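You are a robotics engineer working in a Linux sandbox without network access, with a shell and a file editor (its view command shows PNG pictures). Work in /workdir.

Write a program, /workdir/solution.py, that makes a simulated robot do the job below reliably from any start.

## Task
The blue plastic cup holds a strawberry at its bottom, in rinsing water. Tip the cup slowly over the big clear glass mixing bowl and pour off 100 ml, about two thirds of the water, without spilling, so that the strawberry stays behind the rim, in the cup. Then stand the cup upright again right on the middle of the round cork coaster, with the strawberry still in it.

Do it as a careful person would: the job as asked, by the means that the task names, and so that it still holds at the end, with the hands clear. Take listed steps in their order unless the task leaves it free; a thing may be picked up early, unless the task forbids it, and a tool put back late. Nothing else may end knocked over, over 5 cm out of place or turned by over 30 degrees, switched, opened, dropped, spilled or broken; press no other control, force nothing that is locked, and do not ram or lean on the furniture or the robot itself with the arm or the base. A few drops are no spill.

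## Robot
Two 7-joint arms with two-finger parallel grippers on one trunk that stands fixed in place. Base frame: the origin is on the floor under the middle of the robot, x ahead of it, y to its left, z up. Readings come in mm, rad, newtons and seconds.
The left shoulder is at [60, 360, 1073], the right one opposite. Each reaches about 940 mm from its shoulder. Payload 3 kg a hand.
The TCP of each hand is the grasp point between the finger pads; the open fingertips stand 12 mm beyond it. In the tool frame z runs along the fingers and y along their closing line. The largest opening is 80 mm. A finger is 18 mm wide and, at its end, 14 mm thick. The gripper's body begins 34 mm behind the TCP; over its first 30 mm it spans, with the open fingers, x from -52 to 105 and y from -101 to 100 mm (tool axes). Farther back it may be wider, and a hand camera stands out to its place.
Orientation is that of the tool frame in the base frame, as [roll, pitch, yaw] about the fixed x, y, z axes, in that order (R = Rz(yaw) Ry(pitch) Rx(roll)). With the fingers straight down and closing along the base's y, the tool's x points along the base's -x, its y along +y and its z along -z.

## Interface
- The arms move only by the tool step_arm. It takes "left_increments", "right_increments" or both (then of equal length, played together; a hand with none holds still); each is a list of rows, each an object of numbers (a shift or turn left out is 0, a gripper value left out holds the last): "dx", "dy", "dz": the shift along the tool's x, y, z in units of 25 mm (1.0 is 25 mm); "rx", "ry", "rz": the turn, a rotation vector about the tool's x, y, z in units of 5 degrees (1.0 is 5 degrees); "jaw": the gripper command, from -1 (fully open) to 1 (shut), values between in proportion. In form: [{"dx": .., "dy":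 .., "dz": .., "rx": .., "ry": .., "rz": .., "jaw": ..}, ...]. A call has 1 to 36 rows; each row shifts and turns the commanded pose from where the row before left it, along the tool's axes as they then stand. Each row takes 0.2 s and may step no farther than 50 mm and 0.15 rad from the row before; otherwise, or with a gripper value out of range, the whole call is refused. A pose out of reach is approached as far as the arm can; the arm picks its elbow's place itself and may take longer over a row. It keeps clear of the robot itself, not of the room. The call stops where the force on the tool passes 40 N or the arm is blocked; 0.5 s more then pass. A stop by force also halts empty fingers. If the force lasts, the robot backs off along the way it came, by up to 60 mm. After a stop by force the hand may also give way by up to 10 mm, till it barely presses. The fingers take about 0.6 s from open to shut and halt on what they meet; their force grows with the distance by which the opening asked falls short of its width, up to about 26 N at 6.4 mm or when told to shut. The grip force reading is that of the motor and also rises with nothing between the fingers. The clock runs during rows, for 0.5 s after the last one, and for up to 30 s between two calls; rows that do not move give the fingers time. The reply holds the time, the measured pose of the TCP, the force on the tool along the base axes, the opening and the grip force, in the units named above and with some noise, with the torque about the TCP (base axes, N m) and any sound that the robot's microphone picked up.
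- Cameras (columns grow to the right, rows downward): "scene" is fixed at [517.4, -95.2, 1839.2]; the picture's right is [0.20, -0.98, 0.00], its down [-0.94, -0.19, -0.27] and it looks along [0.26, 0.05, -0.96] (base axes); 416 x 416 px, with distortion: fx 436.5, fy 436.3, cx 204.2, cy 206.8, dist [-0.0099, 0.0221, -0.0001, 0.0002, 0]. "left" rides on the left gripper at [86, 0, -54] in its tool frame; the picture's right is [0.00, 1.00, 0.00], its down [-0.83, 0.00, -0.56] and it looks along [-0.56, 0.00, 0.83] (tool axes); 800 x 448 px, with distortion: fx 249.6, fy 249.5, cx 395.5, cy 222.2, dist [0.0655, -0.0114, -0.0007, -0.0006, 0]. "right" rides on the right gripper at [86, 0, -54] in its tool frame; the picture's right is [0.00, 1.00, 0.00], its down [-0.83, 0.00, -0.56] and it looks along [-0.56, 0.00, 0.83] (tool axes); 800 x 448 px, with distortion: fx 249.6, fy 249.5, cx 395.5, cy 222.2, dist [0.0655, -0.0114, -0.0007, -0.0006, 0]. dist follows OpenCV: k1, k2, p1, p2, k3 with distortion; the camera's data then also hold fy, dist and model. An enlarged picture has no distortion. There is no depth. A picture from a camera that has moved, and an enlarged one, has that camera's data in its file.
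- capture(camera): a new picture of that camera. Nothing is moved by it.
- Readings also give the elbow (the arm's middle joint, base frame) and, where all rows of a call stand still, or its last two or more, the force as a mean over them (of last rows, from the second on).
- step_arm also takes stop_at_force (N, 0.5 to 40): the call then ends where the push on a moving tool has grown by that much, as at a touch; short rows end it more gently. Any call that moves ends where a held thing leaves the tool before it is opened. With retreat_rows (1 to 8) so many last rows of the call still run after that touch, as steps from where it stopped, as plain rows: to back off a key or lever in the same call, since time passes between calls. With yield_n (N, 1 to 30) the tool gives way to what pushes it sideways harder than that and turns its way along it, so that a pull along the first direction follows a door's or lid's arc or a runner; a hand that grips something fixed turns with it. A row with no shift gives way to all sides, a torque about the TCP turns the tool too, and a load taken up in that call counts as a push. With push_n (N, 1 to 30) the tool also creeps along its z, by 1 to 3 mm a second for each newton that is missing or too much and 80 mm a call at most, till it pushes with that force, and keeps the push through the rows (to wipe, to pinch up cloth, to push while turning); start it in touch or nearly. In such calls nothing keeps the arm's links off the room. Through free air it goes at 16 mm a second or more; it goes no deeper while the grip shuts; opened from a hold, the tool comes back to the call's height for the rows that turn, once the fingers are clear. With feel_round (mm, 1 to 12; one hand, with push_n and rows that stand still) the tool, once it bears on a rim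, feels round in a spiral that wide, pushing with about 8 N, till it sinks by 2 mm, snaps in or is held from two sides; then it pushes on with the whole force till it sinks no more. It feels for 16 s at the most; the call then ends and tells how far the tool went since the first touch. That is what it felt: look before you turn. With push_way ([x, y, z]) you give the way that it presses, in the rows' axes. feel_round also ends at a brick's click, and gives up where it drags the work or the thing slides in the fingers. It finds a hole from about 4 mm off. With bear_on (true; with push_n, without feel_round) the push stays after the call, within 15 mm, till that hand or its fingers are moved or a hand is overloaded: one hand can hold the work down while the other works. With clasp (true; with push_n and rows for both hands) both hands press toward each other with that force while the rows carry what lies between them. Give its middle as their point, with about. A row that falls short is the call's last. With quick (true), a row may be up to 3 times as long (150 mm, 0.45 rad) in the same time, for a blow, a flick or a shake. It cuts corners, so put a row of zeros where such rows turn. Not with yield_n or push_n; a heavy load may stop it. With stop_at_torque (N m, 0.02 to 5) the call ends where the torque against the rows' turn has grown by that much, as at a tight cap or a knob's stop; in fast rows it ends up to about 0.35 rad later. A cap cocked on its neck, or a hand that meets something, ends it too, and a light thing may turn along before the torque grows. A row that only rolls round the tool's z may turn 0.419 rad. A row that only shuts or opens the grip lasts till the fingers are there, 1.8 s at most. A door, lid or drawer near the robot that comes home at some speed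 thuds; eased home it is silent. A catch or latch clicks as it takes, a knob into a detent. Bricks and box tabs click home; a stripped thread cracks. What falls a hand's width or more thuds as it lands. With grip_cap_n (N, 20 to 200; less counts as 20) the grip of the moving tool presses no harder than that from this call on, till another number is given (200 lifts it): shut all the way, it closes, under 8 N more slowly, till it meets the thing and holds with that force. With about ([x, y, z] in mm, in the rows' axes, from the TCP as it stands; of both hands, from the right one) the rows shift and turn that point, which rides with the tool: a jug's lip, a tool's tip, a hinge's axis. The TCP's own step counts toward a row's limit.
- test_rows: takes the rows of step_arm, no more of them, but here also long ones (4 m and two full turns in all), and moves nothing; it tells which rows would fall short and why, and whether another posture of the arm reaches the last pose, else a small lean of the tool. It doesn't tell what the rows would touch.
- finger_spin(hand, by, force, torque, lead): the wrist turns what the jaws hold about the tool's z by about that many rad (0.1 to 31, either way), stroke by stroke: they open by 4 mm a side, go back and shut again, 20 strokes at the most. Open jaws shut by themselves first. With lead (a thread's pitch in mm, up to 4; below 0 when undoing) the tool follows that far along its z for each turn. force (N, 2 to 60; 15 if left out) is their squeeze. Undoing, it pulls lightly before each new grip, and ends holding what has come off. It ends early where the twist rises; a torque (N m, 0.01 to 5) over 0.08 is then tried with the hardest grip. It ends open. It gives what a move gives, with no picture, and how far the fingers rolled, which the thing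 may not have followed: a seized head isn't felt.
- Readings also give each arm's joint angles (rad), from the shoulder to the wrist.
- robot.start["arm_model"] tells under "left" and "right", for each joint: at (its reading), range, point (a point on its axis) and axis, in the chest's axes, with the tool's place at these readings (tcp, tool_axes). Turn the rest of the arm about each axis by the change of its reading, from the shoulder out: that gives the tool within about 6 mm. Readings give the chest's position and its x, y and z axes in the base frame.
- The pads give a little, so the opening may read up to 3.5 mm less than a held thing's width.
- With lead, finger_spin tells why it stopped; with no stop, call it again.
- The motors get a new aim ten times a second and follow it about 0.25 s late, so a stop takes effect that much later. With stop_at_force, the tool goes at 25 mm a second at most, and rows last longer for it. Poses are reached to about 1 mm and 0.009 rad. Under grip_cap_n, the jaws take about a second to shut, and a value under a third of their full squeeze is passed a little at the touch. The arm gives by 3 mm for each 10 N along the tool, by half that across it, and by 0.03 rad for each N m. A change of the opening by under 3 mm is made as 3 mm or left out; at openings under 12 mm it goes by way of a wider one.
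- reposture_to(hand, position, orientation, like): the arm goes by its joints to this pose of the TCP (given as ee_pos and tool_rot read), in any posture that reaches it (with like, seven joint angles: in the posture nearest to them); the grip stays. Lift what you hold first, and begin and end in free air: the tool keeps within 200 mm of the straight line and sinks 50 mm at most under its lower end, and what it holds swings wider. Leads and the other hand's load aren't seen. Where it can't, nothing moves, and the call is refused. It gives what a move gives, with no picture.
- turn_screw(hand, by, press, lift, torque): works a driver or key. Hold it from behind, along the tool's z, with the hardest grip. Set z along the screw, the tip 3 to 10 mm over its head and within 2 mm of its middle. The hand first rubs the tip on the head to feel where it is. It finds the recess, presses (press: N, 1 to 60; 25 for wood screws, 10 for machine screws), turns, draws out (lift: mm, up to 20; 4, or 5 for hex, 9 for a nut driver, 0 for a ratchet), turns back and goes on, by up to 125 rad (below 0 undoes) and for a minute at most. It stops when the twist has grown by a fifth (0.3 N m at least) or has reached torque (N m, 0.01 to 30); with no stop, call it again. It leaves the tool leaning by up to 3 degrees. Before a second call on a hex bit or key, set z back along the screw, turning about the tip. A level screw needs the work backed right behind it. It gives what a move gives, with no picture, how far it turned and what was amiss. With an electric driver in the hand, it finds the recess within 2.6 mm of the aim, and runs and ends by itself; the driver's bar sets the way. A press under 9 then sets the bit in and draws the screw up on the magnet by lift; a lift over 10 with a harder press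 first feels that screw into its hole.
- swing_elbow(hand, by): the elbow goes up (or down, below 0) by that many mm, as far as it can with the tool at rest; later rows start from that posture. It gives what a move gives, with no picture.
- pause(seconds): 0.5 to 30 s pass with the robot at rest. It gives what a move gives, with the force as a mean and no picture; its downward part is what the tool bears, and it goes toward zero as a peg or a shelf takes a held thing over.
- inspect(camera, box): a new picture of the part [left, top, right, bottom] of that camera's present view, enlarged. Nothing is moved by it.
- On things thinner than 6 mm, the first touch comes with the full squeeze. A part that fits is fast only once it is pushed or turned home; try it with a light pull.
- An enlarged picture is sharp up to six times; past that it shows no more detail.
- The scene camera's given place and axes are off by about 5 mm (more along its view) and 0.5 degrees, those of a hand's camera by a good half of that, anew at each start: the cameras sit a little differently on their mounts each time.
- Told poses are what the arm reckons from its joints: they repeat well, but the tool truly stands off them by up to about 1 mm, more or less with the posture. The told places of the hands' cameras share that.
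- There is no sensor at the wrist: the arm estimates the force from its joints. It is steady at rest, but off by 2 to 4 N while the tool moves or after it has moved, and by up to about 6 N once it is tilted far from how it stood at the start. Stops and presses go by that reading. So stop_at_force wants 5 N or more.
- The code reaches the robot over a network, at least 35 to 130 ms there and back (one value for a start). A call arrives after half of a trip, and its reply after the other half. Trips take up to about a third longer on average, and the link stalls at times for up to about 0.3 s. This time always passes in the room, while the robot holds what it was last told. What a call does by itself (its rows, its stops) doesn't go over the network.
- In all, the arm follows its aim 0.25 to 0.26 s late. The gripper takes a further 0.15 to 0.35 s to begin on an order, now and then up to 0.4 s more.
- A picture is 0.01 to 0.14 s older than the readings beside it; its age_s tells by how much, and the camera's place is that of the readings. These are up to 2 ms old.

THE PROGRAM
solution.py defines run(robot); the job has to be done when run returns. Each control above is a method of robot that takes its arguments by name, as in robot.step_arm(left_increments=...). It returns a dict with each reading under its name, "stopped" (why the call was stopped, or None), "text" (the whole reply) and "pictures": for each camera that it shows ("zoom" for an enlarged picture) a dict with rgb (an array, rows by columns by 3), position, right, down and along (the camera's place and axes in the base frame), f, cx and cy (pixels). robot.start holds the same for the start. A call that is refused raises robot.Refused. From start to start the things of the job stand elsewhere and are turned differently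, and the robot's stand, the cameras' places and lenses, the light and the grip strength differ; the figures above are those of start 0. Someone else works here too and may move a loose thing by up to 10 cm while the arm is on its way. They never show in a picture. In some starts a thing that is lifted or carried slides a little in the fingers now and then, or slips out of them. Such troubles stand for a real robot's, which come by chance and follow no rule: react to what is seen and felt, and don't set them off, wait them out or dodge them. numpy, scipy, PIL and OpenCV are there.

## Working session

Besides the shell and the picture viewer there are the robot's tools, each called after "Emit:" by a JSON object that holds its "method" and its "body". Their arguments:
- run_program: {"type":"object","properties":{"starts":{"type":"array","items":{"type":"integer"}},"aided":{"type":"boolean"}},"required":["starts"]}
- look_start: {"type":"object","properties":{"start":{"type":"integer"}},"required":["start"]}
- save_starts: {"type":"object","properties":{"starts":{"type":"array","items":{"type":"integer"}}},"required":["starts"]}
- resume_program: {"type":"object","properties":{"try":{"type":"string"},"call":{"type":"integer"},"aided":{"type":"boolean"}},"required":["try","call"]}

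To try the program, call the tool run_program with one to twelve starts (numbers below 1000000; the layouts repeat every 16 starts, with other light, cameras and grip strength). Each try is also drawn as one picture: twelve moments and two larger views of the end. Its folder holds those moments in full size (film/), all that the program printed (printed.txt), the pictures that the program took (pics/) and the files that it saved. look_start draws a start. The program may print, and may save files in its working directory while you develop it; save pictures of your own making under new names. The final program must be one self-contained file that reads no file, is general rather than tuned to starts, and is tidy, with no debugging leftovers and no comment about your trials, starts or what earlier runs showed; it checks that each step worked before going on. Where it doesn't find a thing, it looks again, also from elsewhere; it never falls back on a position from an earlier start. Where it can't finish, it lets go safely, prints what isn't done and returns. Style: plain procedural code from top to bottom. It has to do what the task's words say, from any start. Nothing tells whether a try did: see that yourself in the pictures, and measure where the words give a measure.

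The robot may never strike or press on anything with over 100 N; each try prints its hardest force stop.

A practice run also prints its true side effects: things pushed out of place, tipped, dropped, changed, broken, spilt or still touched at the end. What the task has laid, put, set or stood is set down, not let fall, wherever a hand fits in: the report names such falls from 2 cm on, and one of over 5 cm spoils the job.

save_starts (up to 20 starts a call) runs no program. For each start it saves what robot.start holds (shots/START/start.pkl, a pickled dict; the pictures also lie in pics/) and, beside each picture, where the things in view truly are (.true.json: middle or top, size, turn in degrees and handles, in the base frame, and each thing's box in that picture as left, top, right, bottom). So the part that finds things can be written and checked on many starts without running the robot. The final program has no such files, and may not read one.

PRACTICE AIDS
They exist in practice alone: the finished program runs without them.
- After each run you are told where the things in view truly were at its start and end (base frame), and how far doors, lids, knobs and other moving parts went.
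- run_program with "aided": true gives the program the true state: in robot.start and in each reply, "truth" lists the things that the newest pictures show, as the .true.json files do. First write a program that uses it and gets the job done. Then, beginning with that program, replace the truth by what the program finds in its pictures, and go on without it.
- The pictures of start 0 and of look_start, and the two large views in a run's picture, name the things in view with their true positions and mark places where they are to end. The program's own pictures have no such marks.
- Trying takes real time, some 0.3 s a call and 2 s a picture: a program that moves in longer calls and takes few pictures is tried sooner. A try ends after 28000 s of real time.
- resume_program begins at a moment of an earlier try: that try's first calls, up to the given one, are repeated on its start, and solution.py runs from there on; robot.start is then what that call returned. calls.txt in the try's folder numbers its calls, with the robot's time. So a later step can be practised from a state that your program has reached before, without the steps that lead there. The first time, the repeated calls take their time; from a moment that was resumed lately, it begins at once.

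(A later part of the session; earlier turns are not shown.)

Emit:
{"method": "run_program", "body": {"starts": [6405,6406,6407,6408,6409,6410,6411,6412,6413,6414,6415,6416]}}

```text
start 6405: the program ran to its end; ended at 69 s after 75 calls; force stops 0; side effects: none; picture: runs/038_start6405/film.png
truly, at the start (base frame, mm): plastic cup middle [700.0, -190.0, 895.0], turned 180.0 degrees; glass mixing bowl middle [907.0, -124.0, 894.0], turned 70.0 degrees; wooden spatula middle [682.0, 174.0, 864.0], turned -4.0 degrees
truly, at the end (base frame, mm): plastic cup middle [700.0, -191.0, 895.0], turned -179.0 degrees; glass mixing bowl middle [907.0, -124.0, 894.0], turned 70.0 degrees; strawberry middle [706.0, -188.0, 870.0], turned -155.0 degrees; cork coaster middle [700.0, -190.0, 853.0], turned -180.0 degrees; wooden spatula middle [682.0, 174.0, 864.0], turned -4.0 degrees; utensil tray middle [710.0, 197.0, 854.0], turned -6.0 degrees; wooden spatula middle [698.0, 230.0, 864.0], turned -8.0 degrees; table card stand middle [625.0, -590.0, 891.0], turned 140.0 degrees
truly, parts that move: top mould drawer slides from 0 (shut) to 240 (open) mm: 0 at the start, 0 to 0 on the way, 0 at the end; middle hob power key slides from 0 (shut) to 2 (open) mm: -0 at the start, -0 to -0 on the way, -0 at the end
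Poured 100 ml.

start 6406: the program ran to its end; ended at 72 s after 76 calls; force stops 0; side effects: none; picture: runs/038_start6406/film.png
truly, at the start (base frame, mm): plastic cup middle [700.0, -140.0, 895.0], turned 180.0 degrees; glass mixing bowl middle [919.0, -59.0, 894.0], turned 104.0 degrees; wooden spatula middle [682.0, 224.0, 864.0], turned -4.0 degrees; wooden spatula middle [698.0, 280.0, 864.0], turned -8.0 degrees; utensil tray middle [710.0, 246.0, 854.0], turned -6.0 degrees
truly, at the end (base frame, mm): plastic cup middle [700.0, -142.0, 895.0], turned 176.0 degrees; glass mixing bowl middle [919.0, -59.0, 894.0], turned 104.0 degrees; cork coaster middle [700.0, -140.0, 853.0], turned 180.0 degrees; wooden spatula middle [682.0, 224.0, 864.0], turned -4.0 degrees; utensil tray middle [710.0, 246.0, 854.0], turned -6.0 degrees; wooden spatula middle [698.0, 280.0, 864.0], turned -8.0 degrees; table card stand middle [625.0, -540.0, 891.0], turned 140.0 degrees; class sign middle [799.0, -623.0, 1007.0], turned 140.0 degrees
Poured 99 ml.

start 6407: the program ran to its end; ended at 73 s after 76 calls; force stops 0; side effects: none; picture: runs/038_start6407/film.png
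truly, at the start (base frame, mm): plastic cup middle [700.0, -140.0, 895.0], turned 180.0 degrees; glass mixing bowl middle [891.0, -55.0, 894.0], turned 83.0 degrees; table card stand middle [625.0, -540.0, 891.0], turned 140.0 degrees; cork coaster middle [700.0, -140.0, 853.0], turned 180.0 degrees; wooden spatula middle [682.0, 224.0, 864.0], turned -4.0 degrees; wooden spatula middle [698.0, 280.0, 864.0], turned -8.0 degrees
truly, at the end (base frame, mm): plastic cup middle [700.0, -141.0, 895.0], turned 169.0 degrees; glass mixing bowl middle [891.0, -55.0, 894.0], turned 83.0 degrees; cork coaster middle [700.0, -140.0, 853.0], turned 180.0 degrees; wooden spatula middle [682.0, 224.0, 864.0], turned -4.0 degrees; utensil tray middle [710.0, 247.0, 854.0], turned -6.0 degrees; wooden spatula middle [698.0, 280.0, 864.0], turned -8.0 degrees; table card stand middle [625.0, -540.0, 891.0], turned 140.0 degrees; class sign middle [799.0, -622.0, 1007.0], turned 141.0 degrees
Poured 98 ml.

start 6408: the program ran to its end; ended at 72 s after 76 calls; force stops 0; side effects: none; picture: runs/038_start6408/film.png
truly, at the start (base frame, mm): plastic cup middle [700.0, -90.0, 895.0], turned 180.0 degrees; glass mixing bowl middle [911.0, -17.0, 894.0], turned -6.0 degrees; wooden spatula middle [682.0, 274.0, 864.0], turned -4.0 degrees; table card stand middle [625.0, -490.0, 891.0], turned 140.0 degrees; cork coaster middle [700.0, -90.0, 853.0], turned 180.0 degrees; wooden spatula middle [698.0, 330.0, 864.0], turned -8.0 degrees; utensil tray middle [710.0, 296.0, 854.0], turned -6.0 degrees; class sign middle [799.0, -573.0, 1007.0], turned 140.0 degrees
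truly, at the end (base frame, mm): plastic cup middle [700.0, -92.0, 895.0], turned -180.0 degrees; glass mixing bowl middle [911.0, -17.0, 894.0], turned -6.0 degrees; strawberry middle [701.0, -85.0, 870.0], turned 180.0 degrees; cork coaster middle [700.0, -90.0, 853.0], turned 180.0 degrees; wooden spatula middle [682.0, 274.0, 864.0], turned -4.0 degrees; utensil tray middle [710.0, 296.0, 854.0], turned -6.0 degrees; wooden spatula middle [698.0, 330.0, 864.0], turned -8.0 degrees; table card stand middle [625.0, -490.0, 891.0], turned 140.0 degrees; class sign middle [799.0, -573.0, 1007.0], turned 140.0 degrees
Poured 100 ml.

start 6409: the program ran to its end; ended at 67 s after 75 calls; force stops 0; side effects: none; picture: runs/038_start6409/film.png
truly, at the start (base frame, mm): plastic cup middle [700.0, -90.0, 895.0], turned 180.0 degrees; glass mixing bowl middle [917.0, -13.0, 894.0], turned 93.0 degrees; cork coaster middle [700.0, -90.0, 853.0], turned 180.0 degrees; table card stand middle [625.0, -490.0, 891.0], turned 140.0 degrees; wooden spatula middle [682.0, 274.0, 864.0], turned -4.0 degrees
truly, at the end (base frame, mm): plastic cup middle [700.0, -92.0, 895.0], turned 180.0 degrees; glass mixing bowl middle [917.0, -13.0, 894.0], turned 93.0 degrees; cork coaster middle [700.0, -90.0, 853.0], turned 180.0 degrees; wooden spatula middle [682.0, 274.0, 864.0], turned -4.0 degrees; utensil tray middle [710.0, 296.0, 854.0], turned -6.0 degrees; wooden spatula middle [698.0, 330.0, 864.0], turned -8.0 degrees; table card stand middle [625.0, -490.0, 891.0], turned 140.0 degrees; class sign middle [799.0, -573.0, 1007.0], turned 140.0 degrees
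truly, parts that move: top mould drawer slides from 0 (shut) to 240 (open) mm: 0 at the start, 0 to 0 on the way, 0 at the end
Poured 97 ml.

start 6410: the program ran to its end; ended at 72 s after 76 calls; force stops 0; side effects: none; picture: runs/038_start6410/film.png
truly, at the start (base frame, mm): plastic cup middle [700.0, -140.0, 895.0], turned 180.0 degrees; glass mixing bowl middle [910.0, -34.0, 894.0], turned -8.0 degrees; cork coaster middle [700.0, -140.0, 853.0], turned 180.0 degrees; wooden spatula middle [682.0, 224.0, 864.0], turned -4.0 degrees
truly, at the end (base frame, mm): plastic cup middle [700.0, -141.0, 895.0], turned 176.0 degrees; glass mixing bowl middle [910.0, -34.0, 894.0], turned -8.0 degrees; strawberry middle [698.0, -132.0, 870.0], turned 154.0 degrees; cork coaster middle [700.0, -140.0, 853.0], turned -180.0 degrees; wooden spatula middle [682.0, 224.0, 864.0], turned -4.0 degrees; utensil tray middle [710.0, 247.0, 854.0], turned -6.0 degrees; wooden spatula middle [698.0, 280.0, 864.0], turned -8.0 degrees; table card stand middle [625.0, -540.0, 891.0], turned 140.0 degrees; class sign middle [799.0, -622.0, 1007.0], turned 141.0 degrees
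truly, parts that move: top mould drawer slides from 0 (shut) to 240 (open) mm: 0 at the start, 0 to 0 on the way, 0 at the end
Poured 98 ml.

start 6411: the program ran to its end; ended at 69 s after 76 calls; force stops 0; side effects: none; picture: runs/038_start6411/film.png
truly, at the start (base frame, mm): plastic cup middle [700.0, -90.0, 895.0], turned 180.0 degrees; glass mixing bowl middle [904.0, 7.0, 894.0], turned -1.0 degrees; wooden spatula middle [682.0, 274.0, 864.0], turned -4.0 degrees; wooden spatula middle [698.0, 330.0, 864.0], turned -8.0 degrees; utensil tray middle [710.0, 296.0, 854.0], turned -6.0 degrees; cork coaster middle [700.0, -90.0, 853.0], turned 180.0 degrees; table card stand middle [625.0, -490.0, 891.0], turned 140.0 degrees
truly, at the end (base frame, mm): plastic cup middle [700.0, -92.0, 895.0], turned 172.0 degrees; glass mixing bowl middle [904.0, 7.0, 894.0], turned -1.0 degrees; strawberry middle [701.0, -85.0, 870.0], turned 144.0 degrees; cork coaster middle [700.0, -90.0, 853.0], turned 180.0 degrees; wooden spatula middle [682.0, 274.0, 864.0], turned -4.0 degrees; utensil tray middle [710.0, 296.0, 854.0], turned -6.0 degrees; wooden spatula middle [698.0, 330.0, 864.0], turned -8.0 degrees; table card stand middle [625.0, -490.0, 891.0], turned 140.0 degrees; class sign middle [799.0, -573.0, 1007.0], turned 140.0 degrees
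Poured 99 ml.

start 6412: the program ran to its end; ended at 72 s after 76 calls; force stops 0; side effects: none; picture: runs/038_start6412/film.png
truly, at the start (base frame, mm): plastic cup middle [700.0, -190.0, 895.0], turned 180.0 degrees; glass mixing bowl middle [920.0, -100.0, 894.0], turned -61.0 degrees; cork coaster middle [700.0, -190.0, 853.0], turned 180.0 degrees; wooden spatula middle [682.0, 174.0, 864.0], turned -4.0 degrees; wooden spatula middle [698.0, 230.0, 864.0], turned -8.0 degrees; utensil tray middle [710.0, 196.0, 854.0], turned -6.0 degrees; table card stand middle [625.0, -590.0, 891.0], turned 140.0 degrees
truly, at the end (base frame, mm): plastic cup middle [699.0, -191.0, 895.0], turned 180.0 degrees; glass mixing bowl middle [920.0, -100.0, 894.0], turned -61.0 degrees; strawberry middle [703.0, -182.0, 870.0], turned -121.0 degrees; cork coaster middle [700.0, -190.0, 853.0], turned 180.0 degrees; wooden spatula middle [682.0, 174.0, 864.0], turned -4.0 degrees; utensil tray middle [710.0, 196.0, 854.0], turned -6.0 degrees; wooden spatula middle [698.0, 230.0, 864.0], turned -8.0 degrees; table card stand middle [625.0, -590.0, 891.0], turned 140.0 degrees; class sign middle [799.0, -673.0, 1007.0], turned 140.0 degrees
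truly, parts that move: top mould drawer slides from 0 (shut) to 240 (open) mm: 0 at the start, 0 to 0 on the way, 0 at the end
Poured 99 ml.

start 6413: the program ran to its end; ended at 92 s after 96 calls; force stops 0; side effects: none; picture: runs/038_start6413/film.png
truly, at the start (base frame, mm): plastic cup middle [700.0, -140.0, 895.0], turned 180.0 degrees; glass mixing bowl middle [887.0, -39.0, 894.0], turned 88.0 degrees; cork coaster middle [700.0, -140.0, 853.0], turned 180.0 degrees
truly, at the end (base frame, mm): plastic cup middle [699.0, -142.0, 895.0], turned 166.0 degrees; glass mixing bowl middle [887.0, -39.0, 894.0], turned 88.0 degrees; strawberry middle [700.0, -131.0, 872.0], turned 102.0 degrees; cork coaster middle [700.0, -141.0, 853.0], turned 180.0 degrees; wooden spatula middle [682.0, 224.0, 864.0], turned -4.0 degrees; utensil tray middle [710.0, 246.0, 854.0], turned -6.0 degrees; wooden spatula middle [698.0, 280.0, 864.0], turned -8.0 degrees; table card stand middle [625.0, -540.0, 891.0], turned 140.0 degrees; class sign middle [799.0, -623.0, 1007.0], turned 140.0 degrees
truly, parts that move: top mould drawer slides from 0 (shut) to 240 (open) mm: 0 at the start, 0 to 0 on the way, 0 at the end
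The cup slipped out of the fingers; water may have been spilt.
Poured 102 ml.

start 6414: the program ran to its end; ended at 77 s after 76 calls; force stops 0; side effects: none; picture: runs/038_start6414/film.png
truly, at the start (base frame, mm): plastic cup middle [700.0, -140.0, 895.0], turned 180.0 degrees; glass mixing bowl middle [903.0, -62.0, 894.0], turned -13.0 degrees; cork coaster middle [700.0, -140.0, 853.0], turned 180.0 degrees; table card stand middle [625.0, -540.0, 891.0], turned 140.0 degrees
truly, at the end (base frame, mm): plastic cup middle [700.0, -142.0, 895.0], turned 179.0 degrees; glass mixing bowl middle [903.0, -62.0, 894.0], turned -13.0 degrees; strawberry middle [704.0, -138.0, 870.0], turned -153.0 degrees; cork coaster middle [700.0, -140.0, 853.0], turned 180.0 degrees; wooden spatula middle [682.0, 224.0, 864.0], turned -4.0 degrees; utensil tray middle [710.0, 246.0, 854.0], turned -6.0 degrees; wooden spatula middle [698.0, 280.0, 864.0], turned -8.0 degrees; table card stand middle [625.0, -540.0, 891.0], turned 140.0 degrees; class sign middle [799.0, -623.0, 1007.0], turned 140.0 degrees
Poured 99 ml.

start 6415: the program ran to its end; ended at 73 s after 75 calls; force stops 0; side effects: none; picture: runs/038_start6415/film.png
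truly, at the start (base frame, mm): plastic cup middle [700.0, -190.0, 895.0], turned 180.0 degrees; glass mixing bowl middle [919.0, -101.0, 894.0], turned -12.0 degrees; wooden spatula middle [682.0, 174.0, 864.0], turned -4.0 degrees; wooden spatula middle [698.0, 230.0, 864.0], turned -8.0 degrees; utensil tray middle [710.0, 197.0, 854.0], turned -6.0 degrees; cork coaster middle [700.0, -190.0, 853.0], turned 180.0 degrees
truly, at the end (base frame, mm): plastic cup middle [699.0, -191.0, 895.0], turned -180.0 degrees; glass mixing bowl middle [919.0, -101.0, 894.0], turned -12.0 degrees; strawberry middle [704.0, -187.0, 870.0], turned -170.0 degrees; cork coaster middle [700.0, -190.0, 853.0], turned 180.0 degrees; wooden spatula middle [682.0, 174.0, 864.0], turned -4.0 degrees; utensil tray middle [710.0, 197.0, 854.0], turned -6.0 degrees; wooden spatula middle [698.0, 230.0, 864.0], turned -8.0 degrees; table card stand middle [625.0, -590.0, 891.0], turned 140.0 degrees
Poured 103 ml.

start 6416: the program ran to its end; ended at 70 s after 76 calls; force stops 0; side effects: none; picture: runs/038_start6416/film.png
truly, at the start (base frame, mm): plastic cup middle [700.0, -90.0, 895.0], turned 180.0 degrees; glass mixing bowl middle [907.0, -19.0, 894.0], turned -86.0 degrees; table card stand middle [625.0, -490.0, 891.0], turned 140.0 degrees; wooden spatula middle [682.0, 274.0, 864.0], turned -4.0 degrees; cork coaster middle [700.0, -90.0, 853.0], turned 180.0 degrees; class sign middle [799.0, -573.0, 1007.0], turned 140.0 degrees; wooden spatula middle [698.0, 330.0, 864.0], turned -8.0 degrees; utensil tray middle [710.0, 296.0, 854.0], turned -6.0 degrees
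truly, at the end (base frame, mm): plastic cup middle [700.0, -91.0, 895.0], turned 180.0 degrees; glass mixing bowl middle [907.0, -19.0, 894.0], turned -86.0 degrees; strawberry middle [703.0, -87.0, 870.0], turned -174.0 degrees; cork coaster middle [700.0, -90.0, 853.0], turned 180.0 degrees; wooden spatula middle [682.0, 274.0, 864.0], turned -4.0 degrees; utensil tray middle [710.0, 296.0, 854.0], turned -6.0 degrees; wooden spatula middle [698.0, 330.0, 864.0], turned -8.0 degrees; table card stand middle [625.0, -490.0, 891.0], turned 140.0 degrees; class sign middle [799.0, -573.0, 1007.0], turned 140.0 degrees
truly, parts that move: top mould drawer slides from 0 (shut) to 240 (open) mm: 0 at the start, 0 to 0 on the way, 0 at the end
Poured 101 ml.
```

```bash
cd /workdir && python3 - <<'EOF'
from PIL import Image, ImageDraw
import glob
ds = sorted(glob.glob('runs/038_start*'))
W = Image.new('RGB', (4*400, 3*300))
for i, d in enumerate(ds):
    im = Image.open(d + '/film.png').convert('RGB').crop((840, 700, 1170, 945)).resize((400, 300), Image.LANCZOS)
    ImageDraw.Draw(im).text((4, 4), d[-4:], fill=(255, 0, 0))
    W.paste(im, (i % 4 * 400, i // 4 * 300))
W.save('m.png')
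EOF
cmp solution.py final_v5.py && cmp solution.py runs/038_start6413/solution.py && echo same; grep -v 'capture\|inspect\|test_rows' runs/038_start6413/calls.txt | head -12 | tr '\n' ';'
```

```text
same
4 4.4 s step_arm;11 11.8 s step_arm;13 13.8 s step_arm;16 15.3 s step_arm;18 17.7 s step_arm;20 19.4 s step_arm;21 21.9 s step_arm;22 23.0 s pause;23 24.4 s step_arm;24 26.2 s step_arm;25 28.1 s step_arm;32 31.1 s step_arm;
```

View /workdir/m.png

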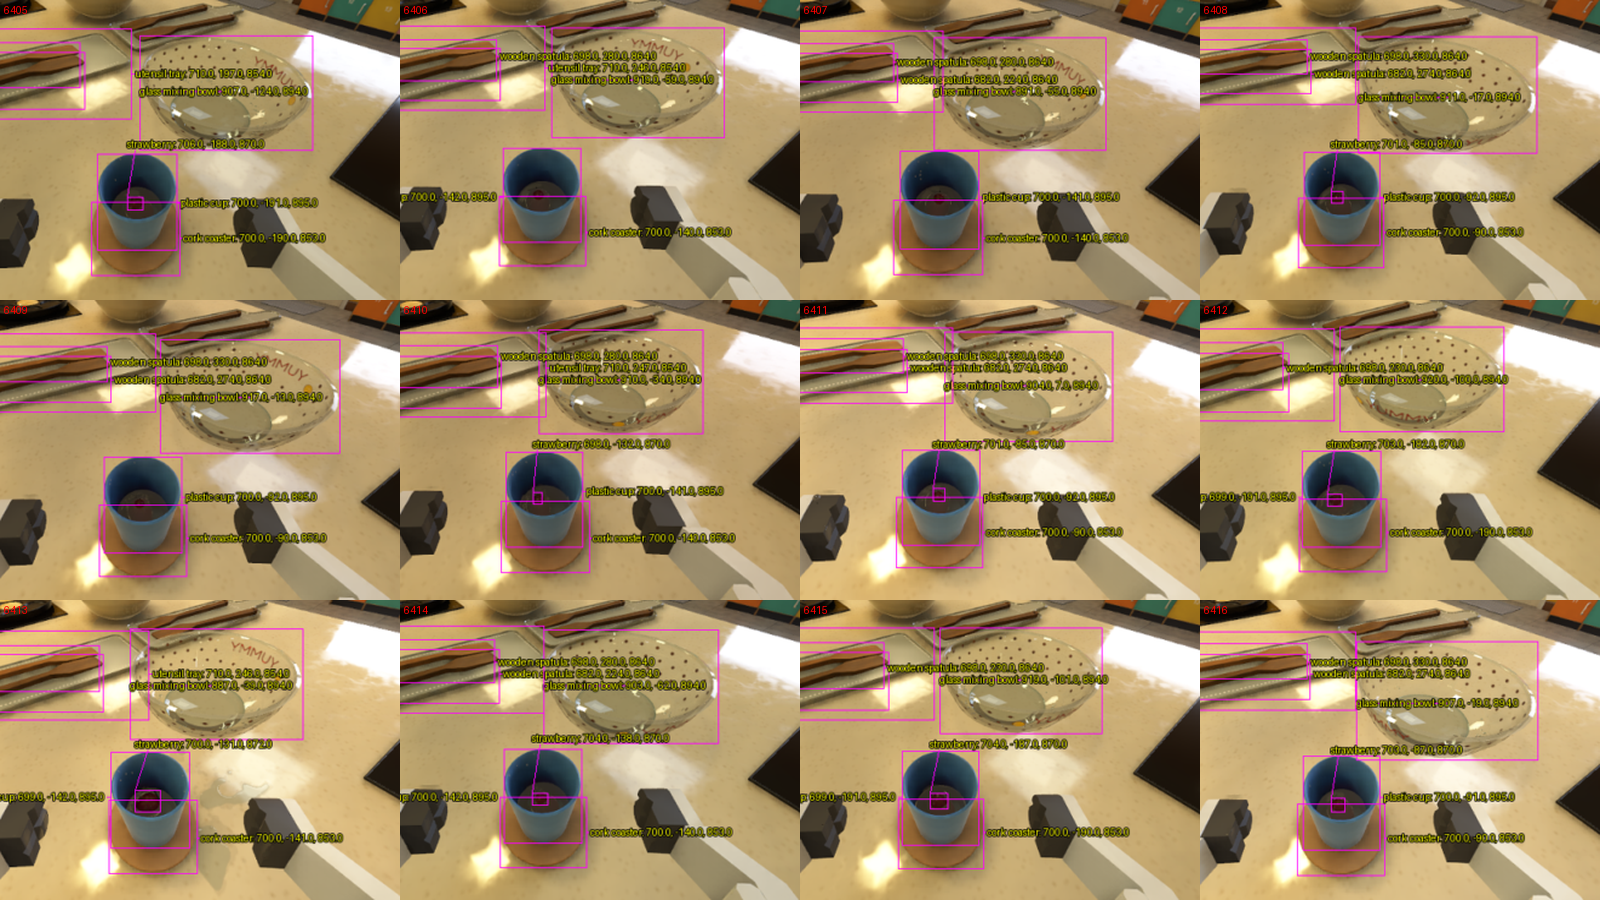

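View /workdir/runs/038_start6413/film.png

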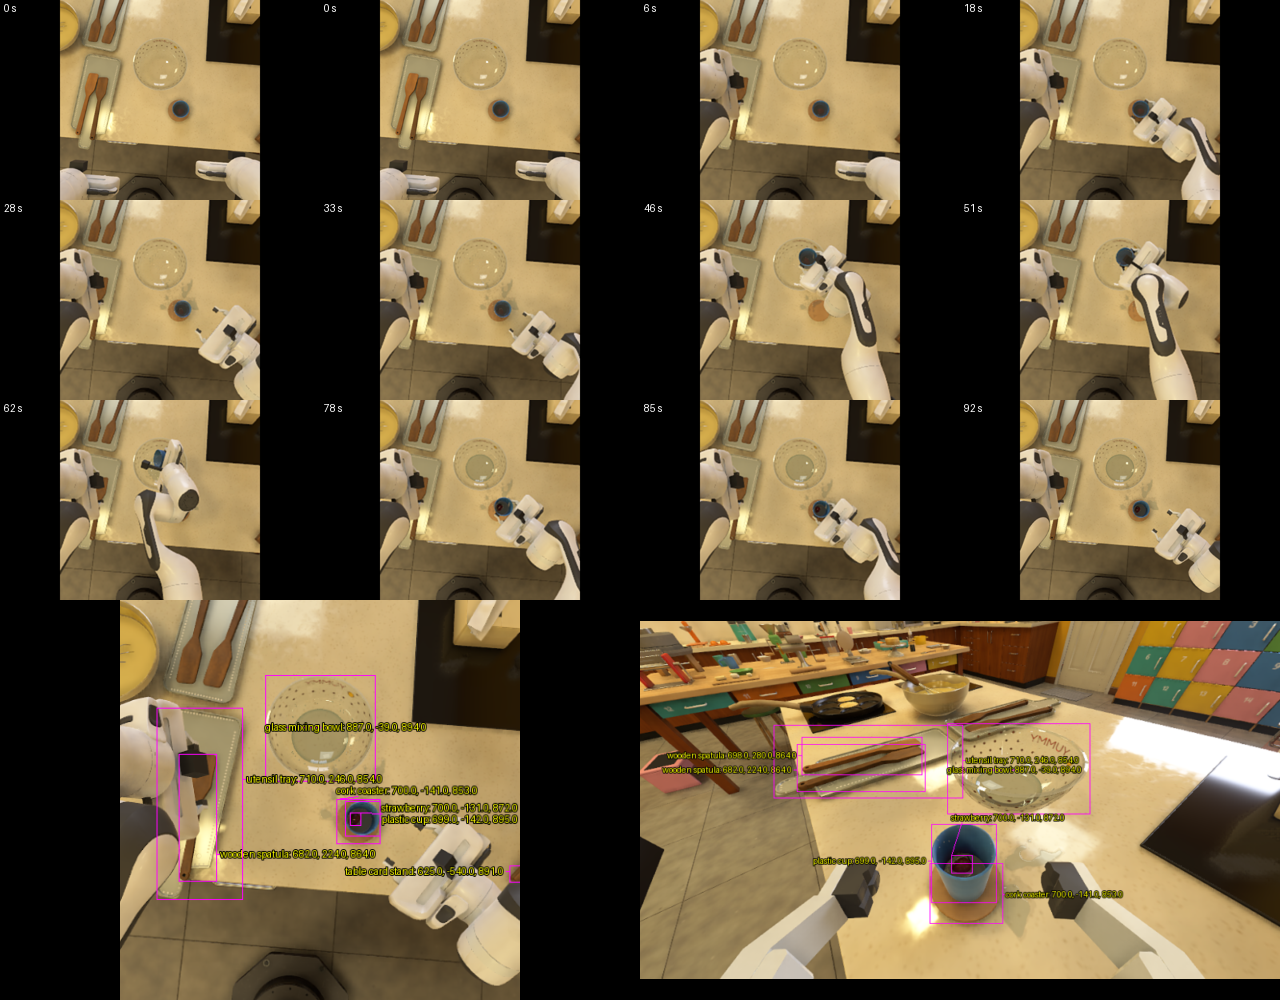

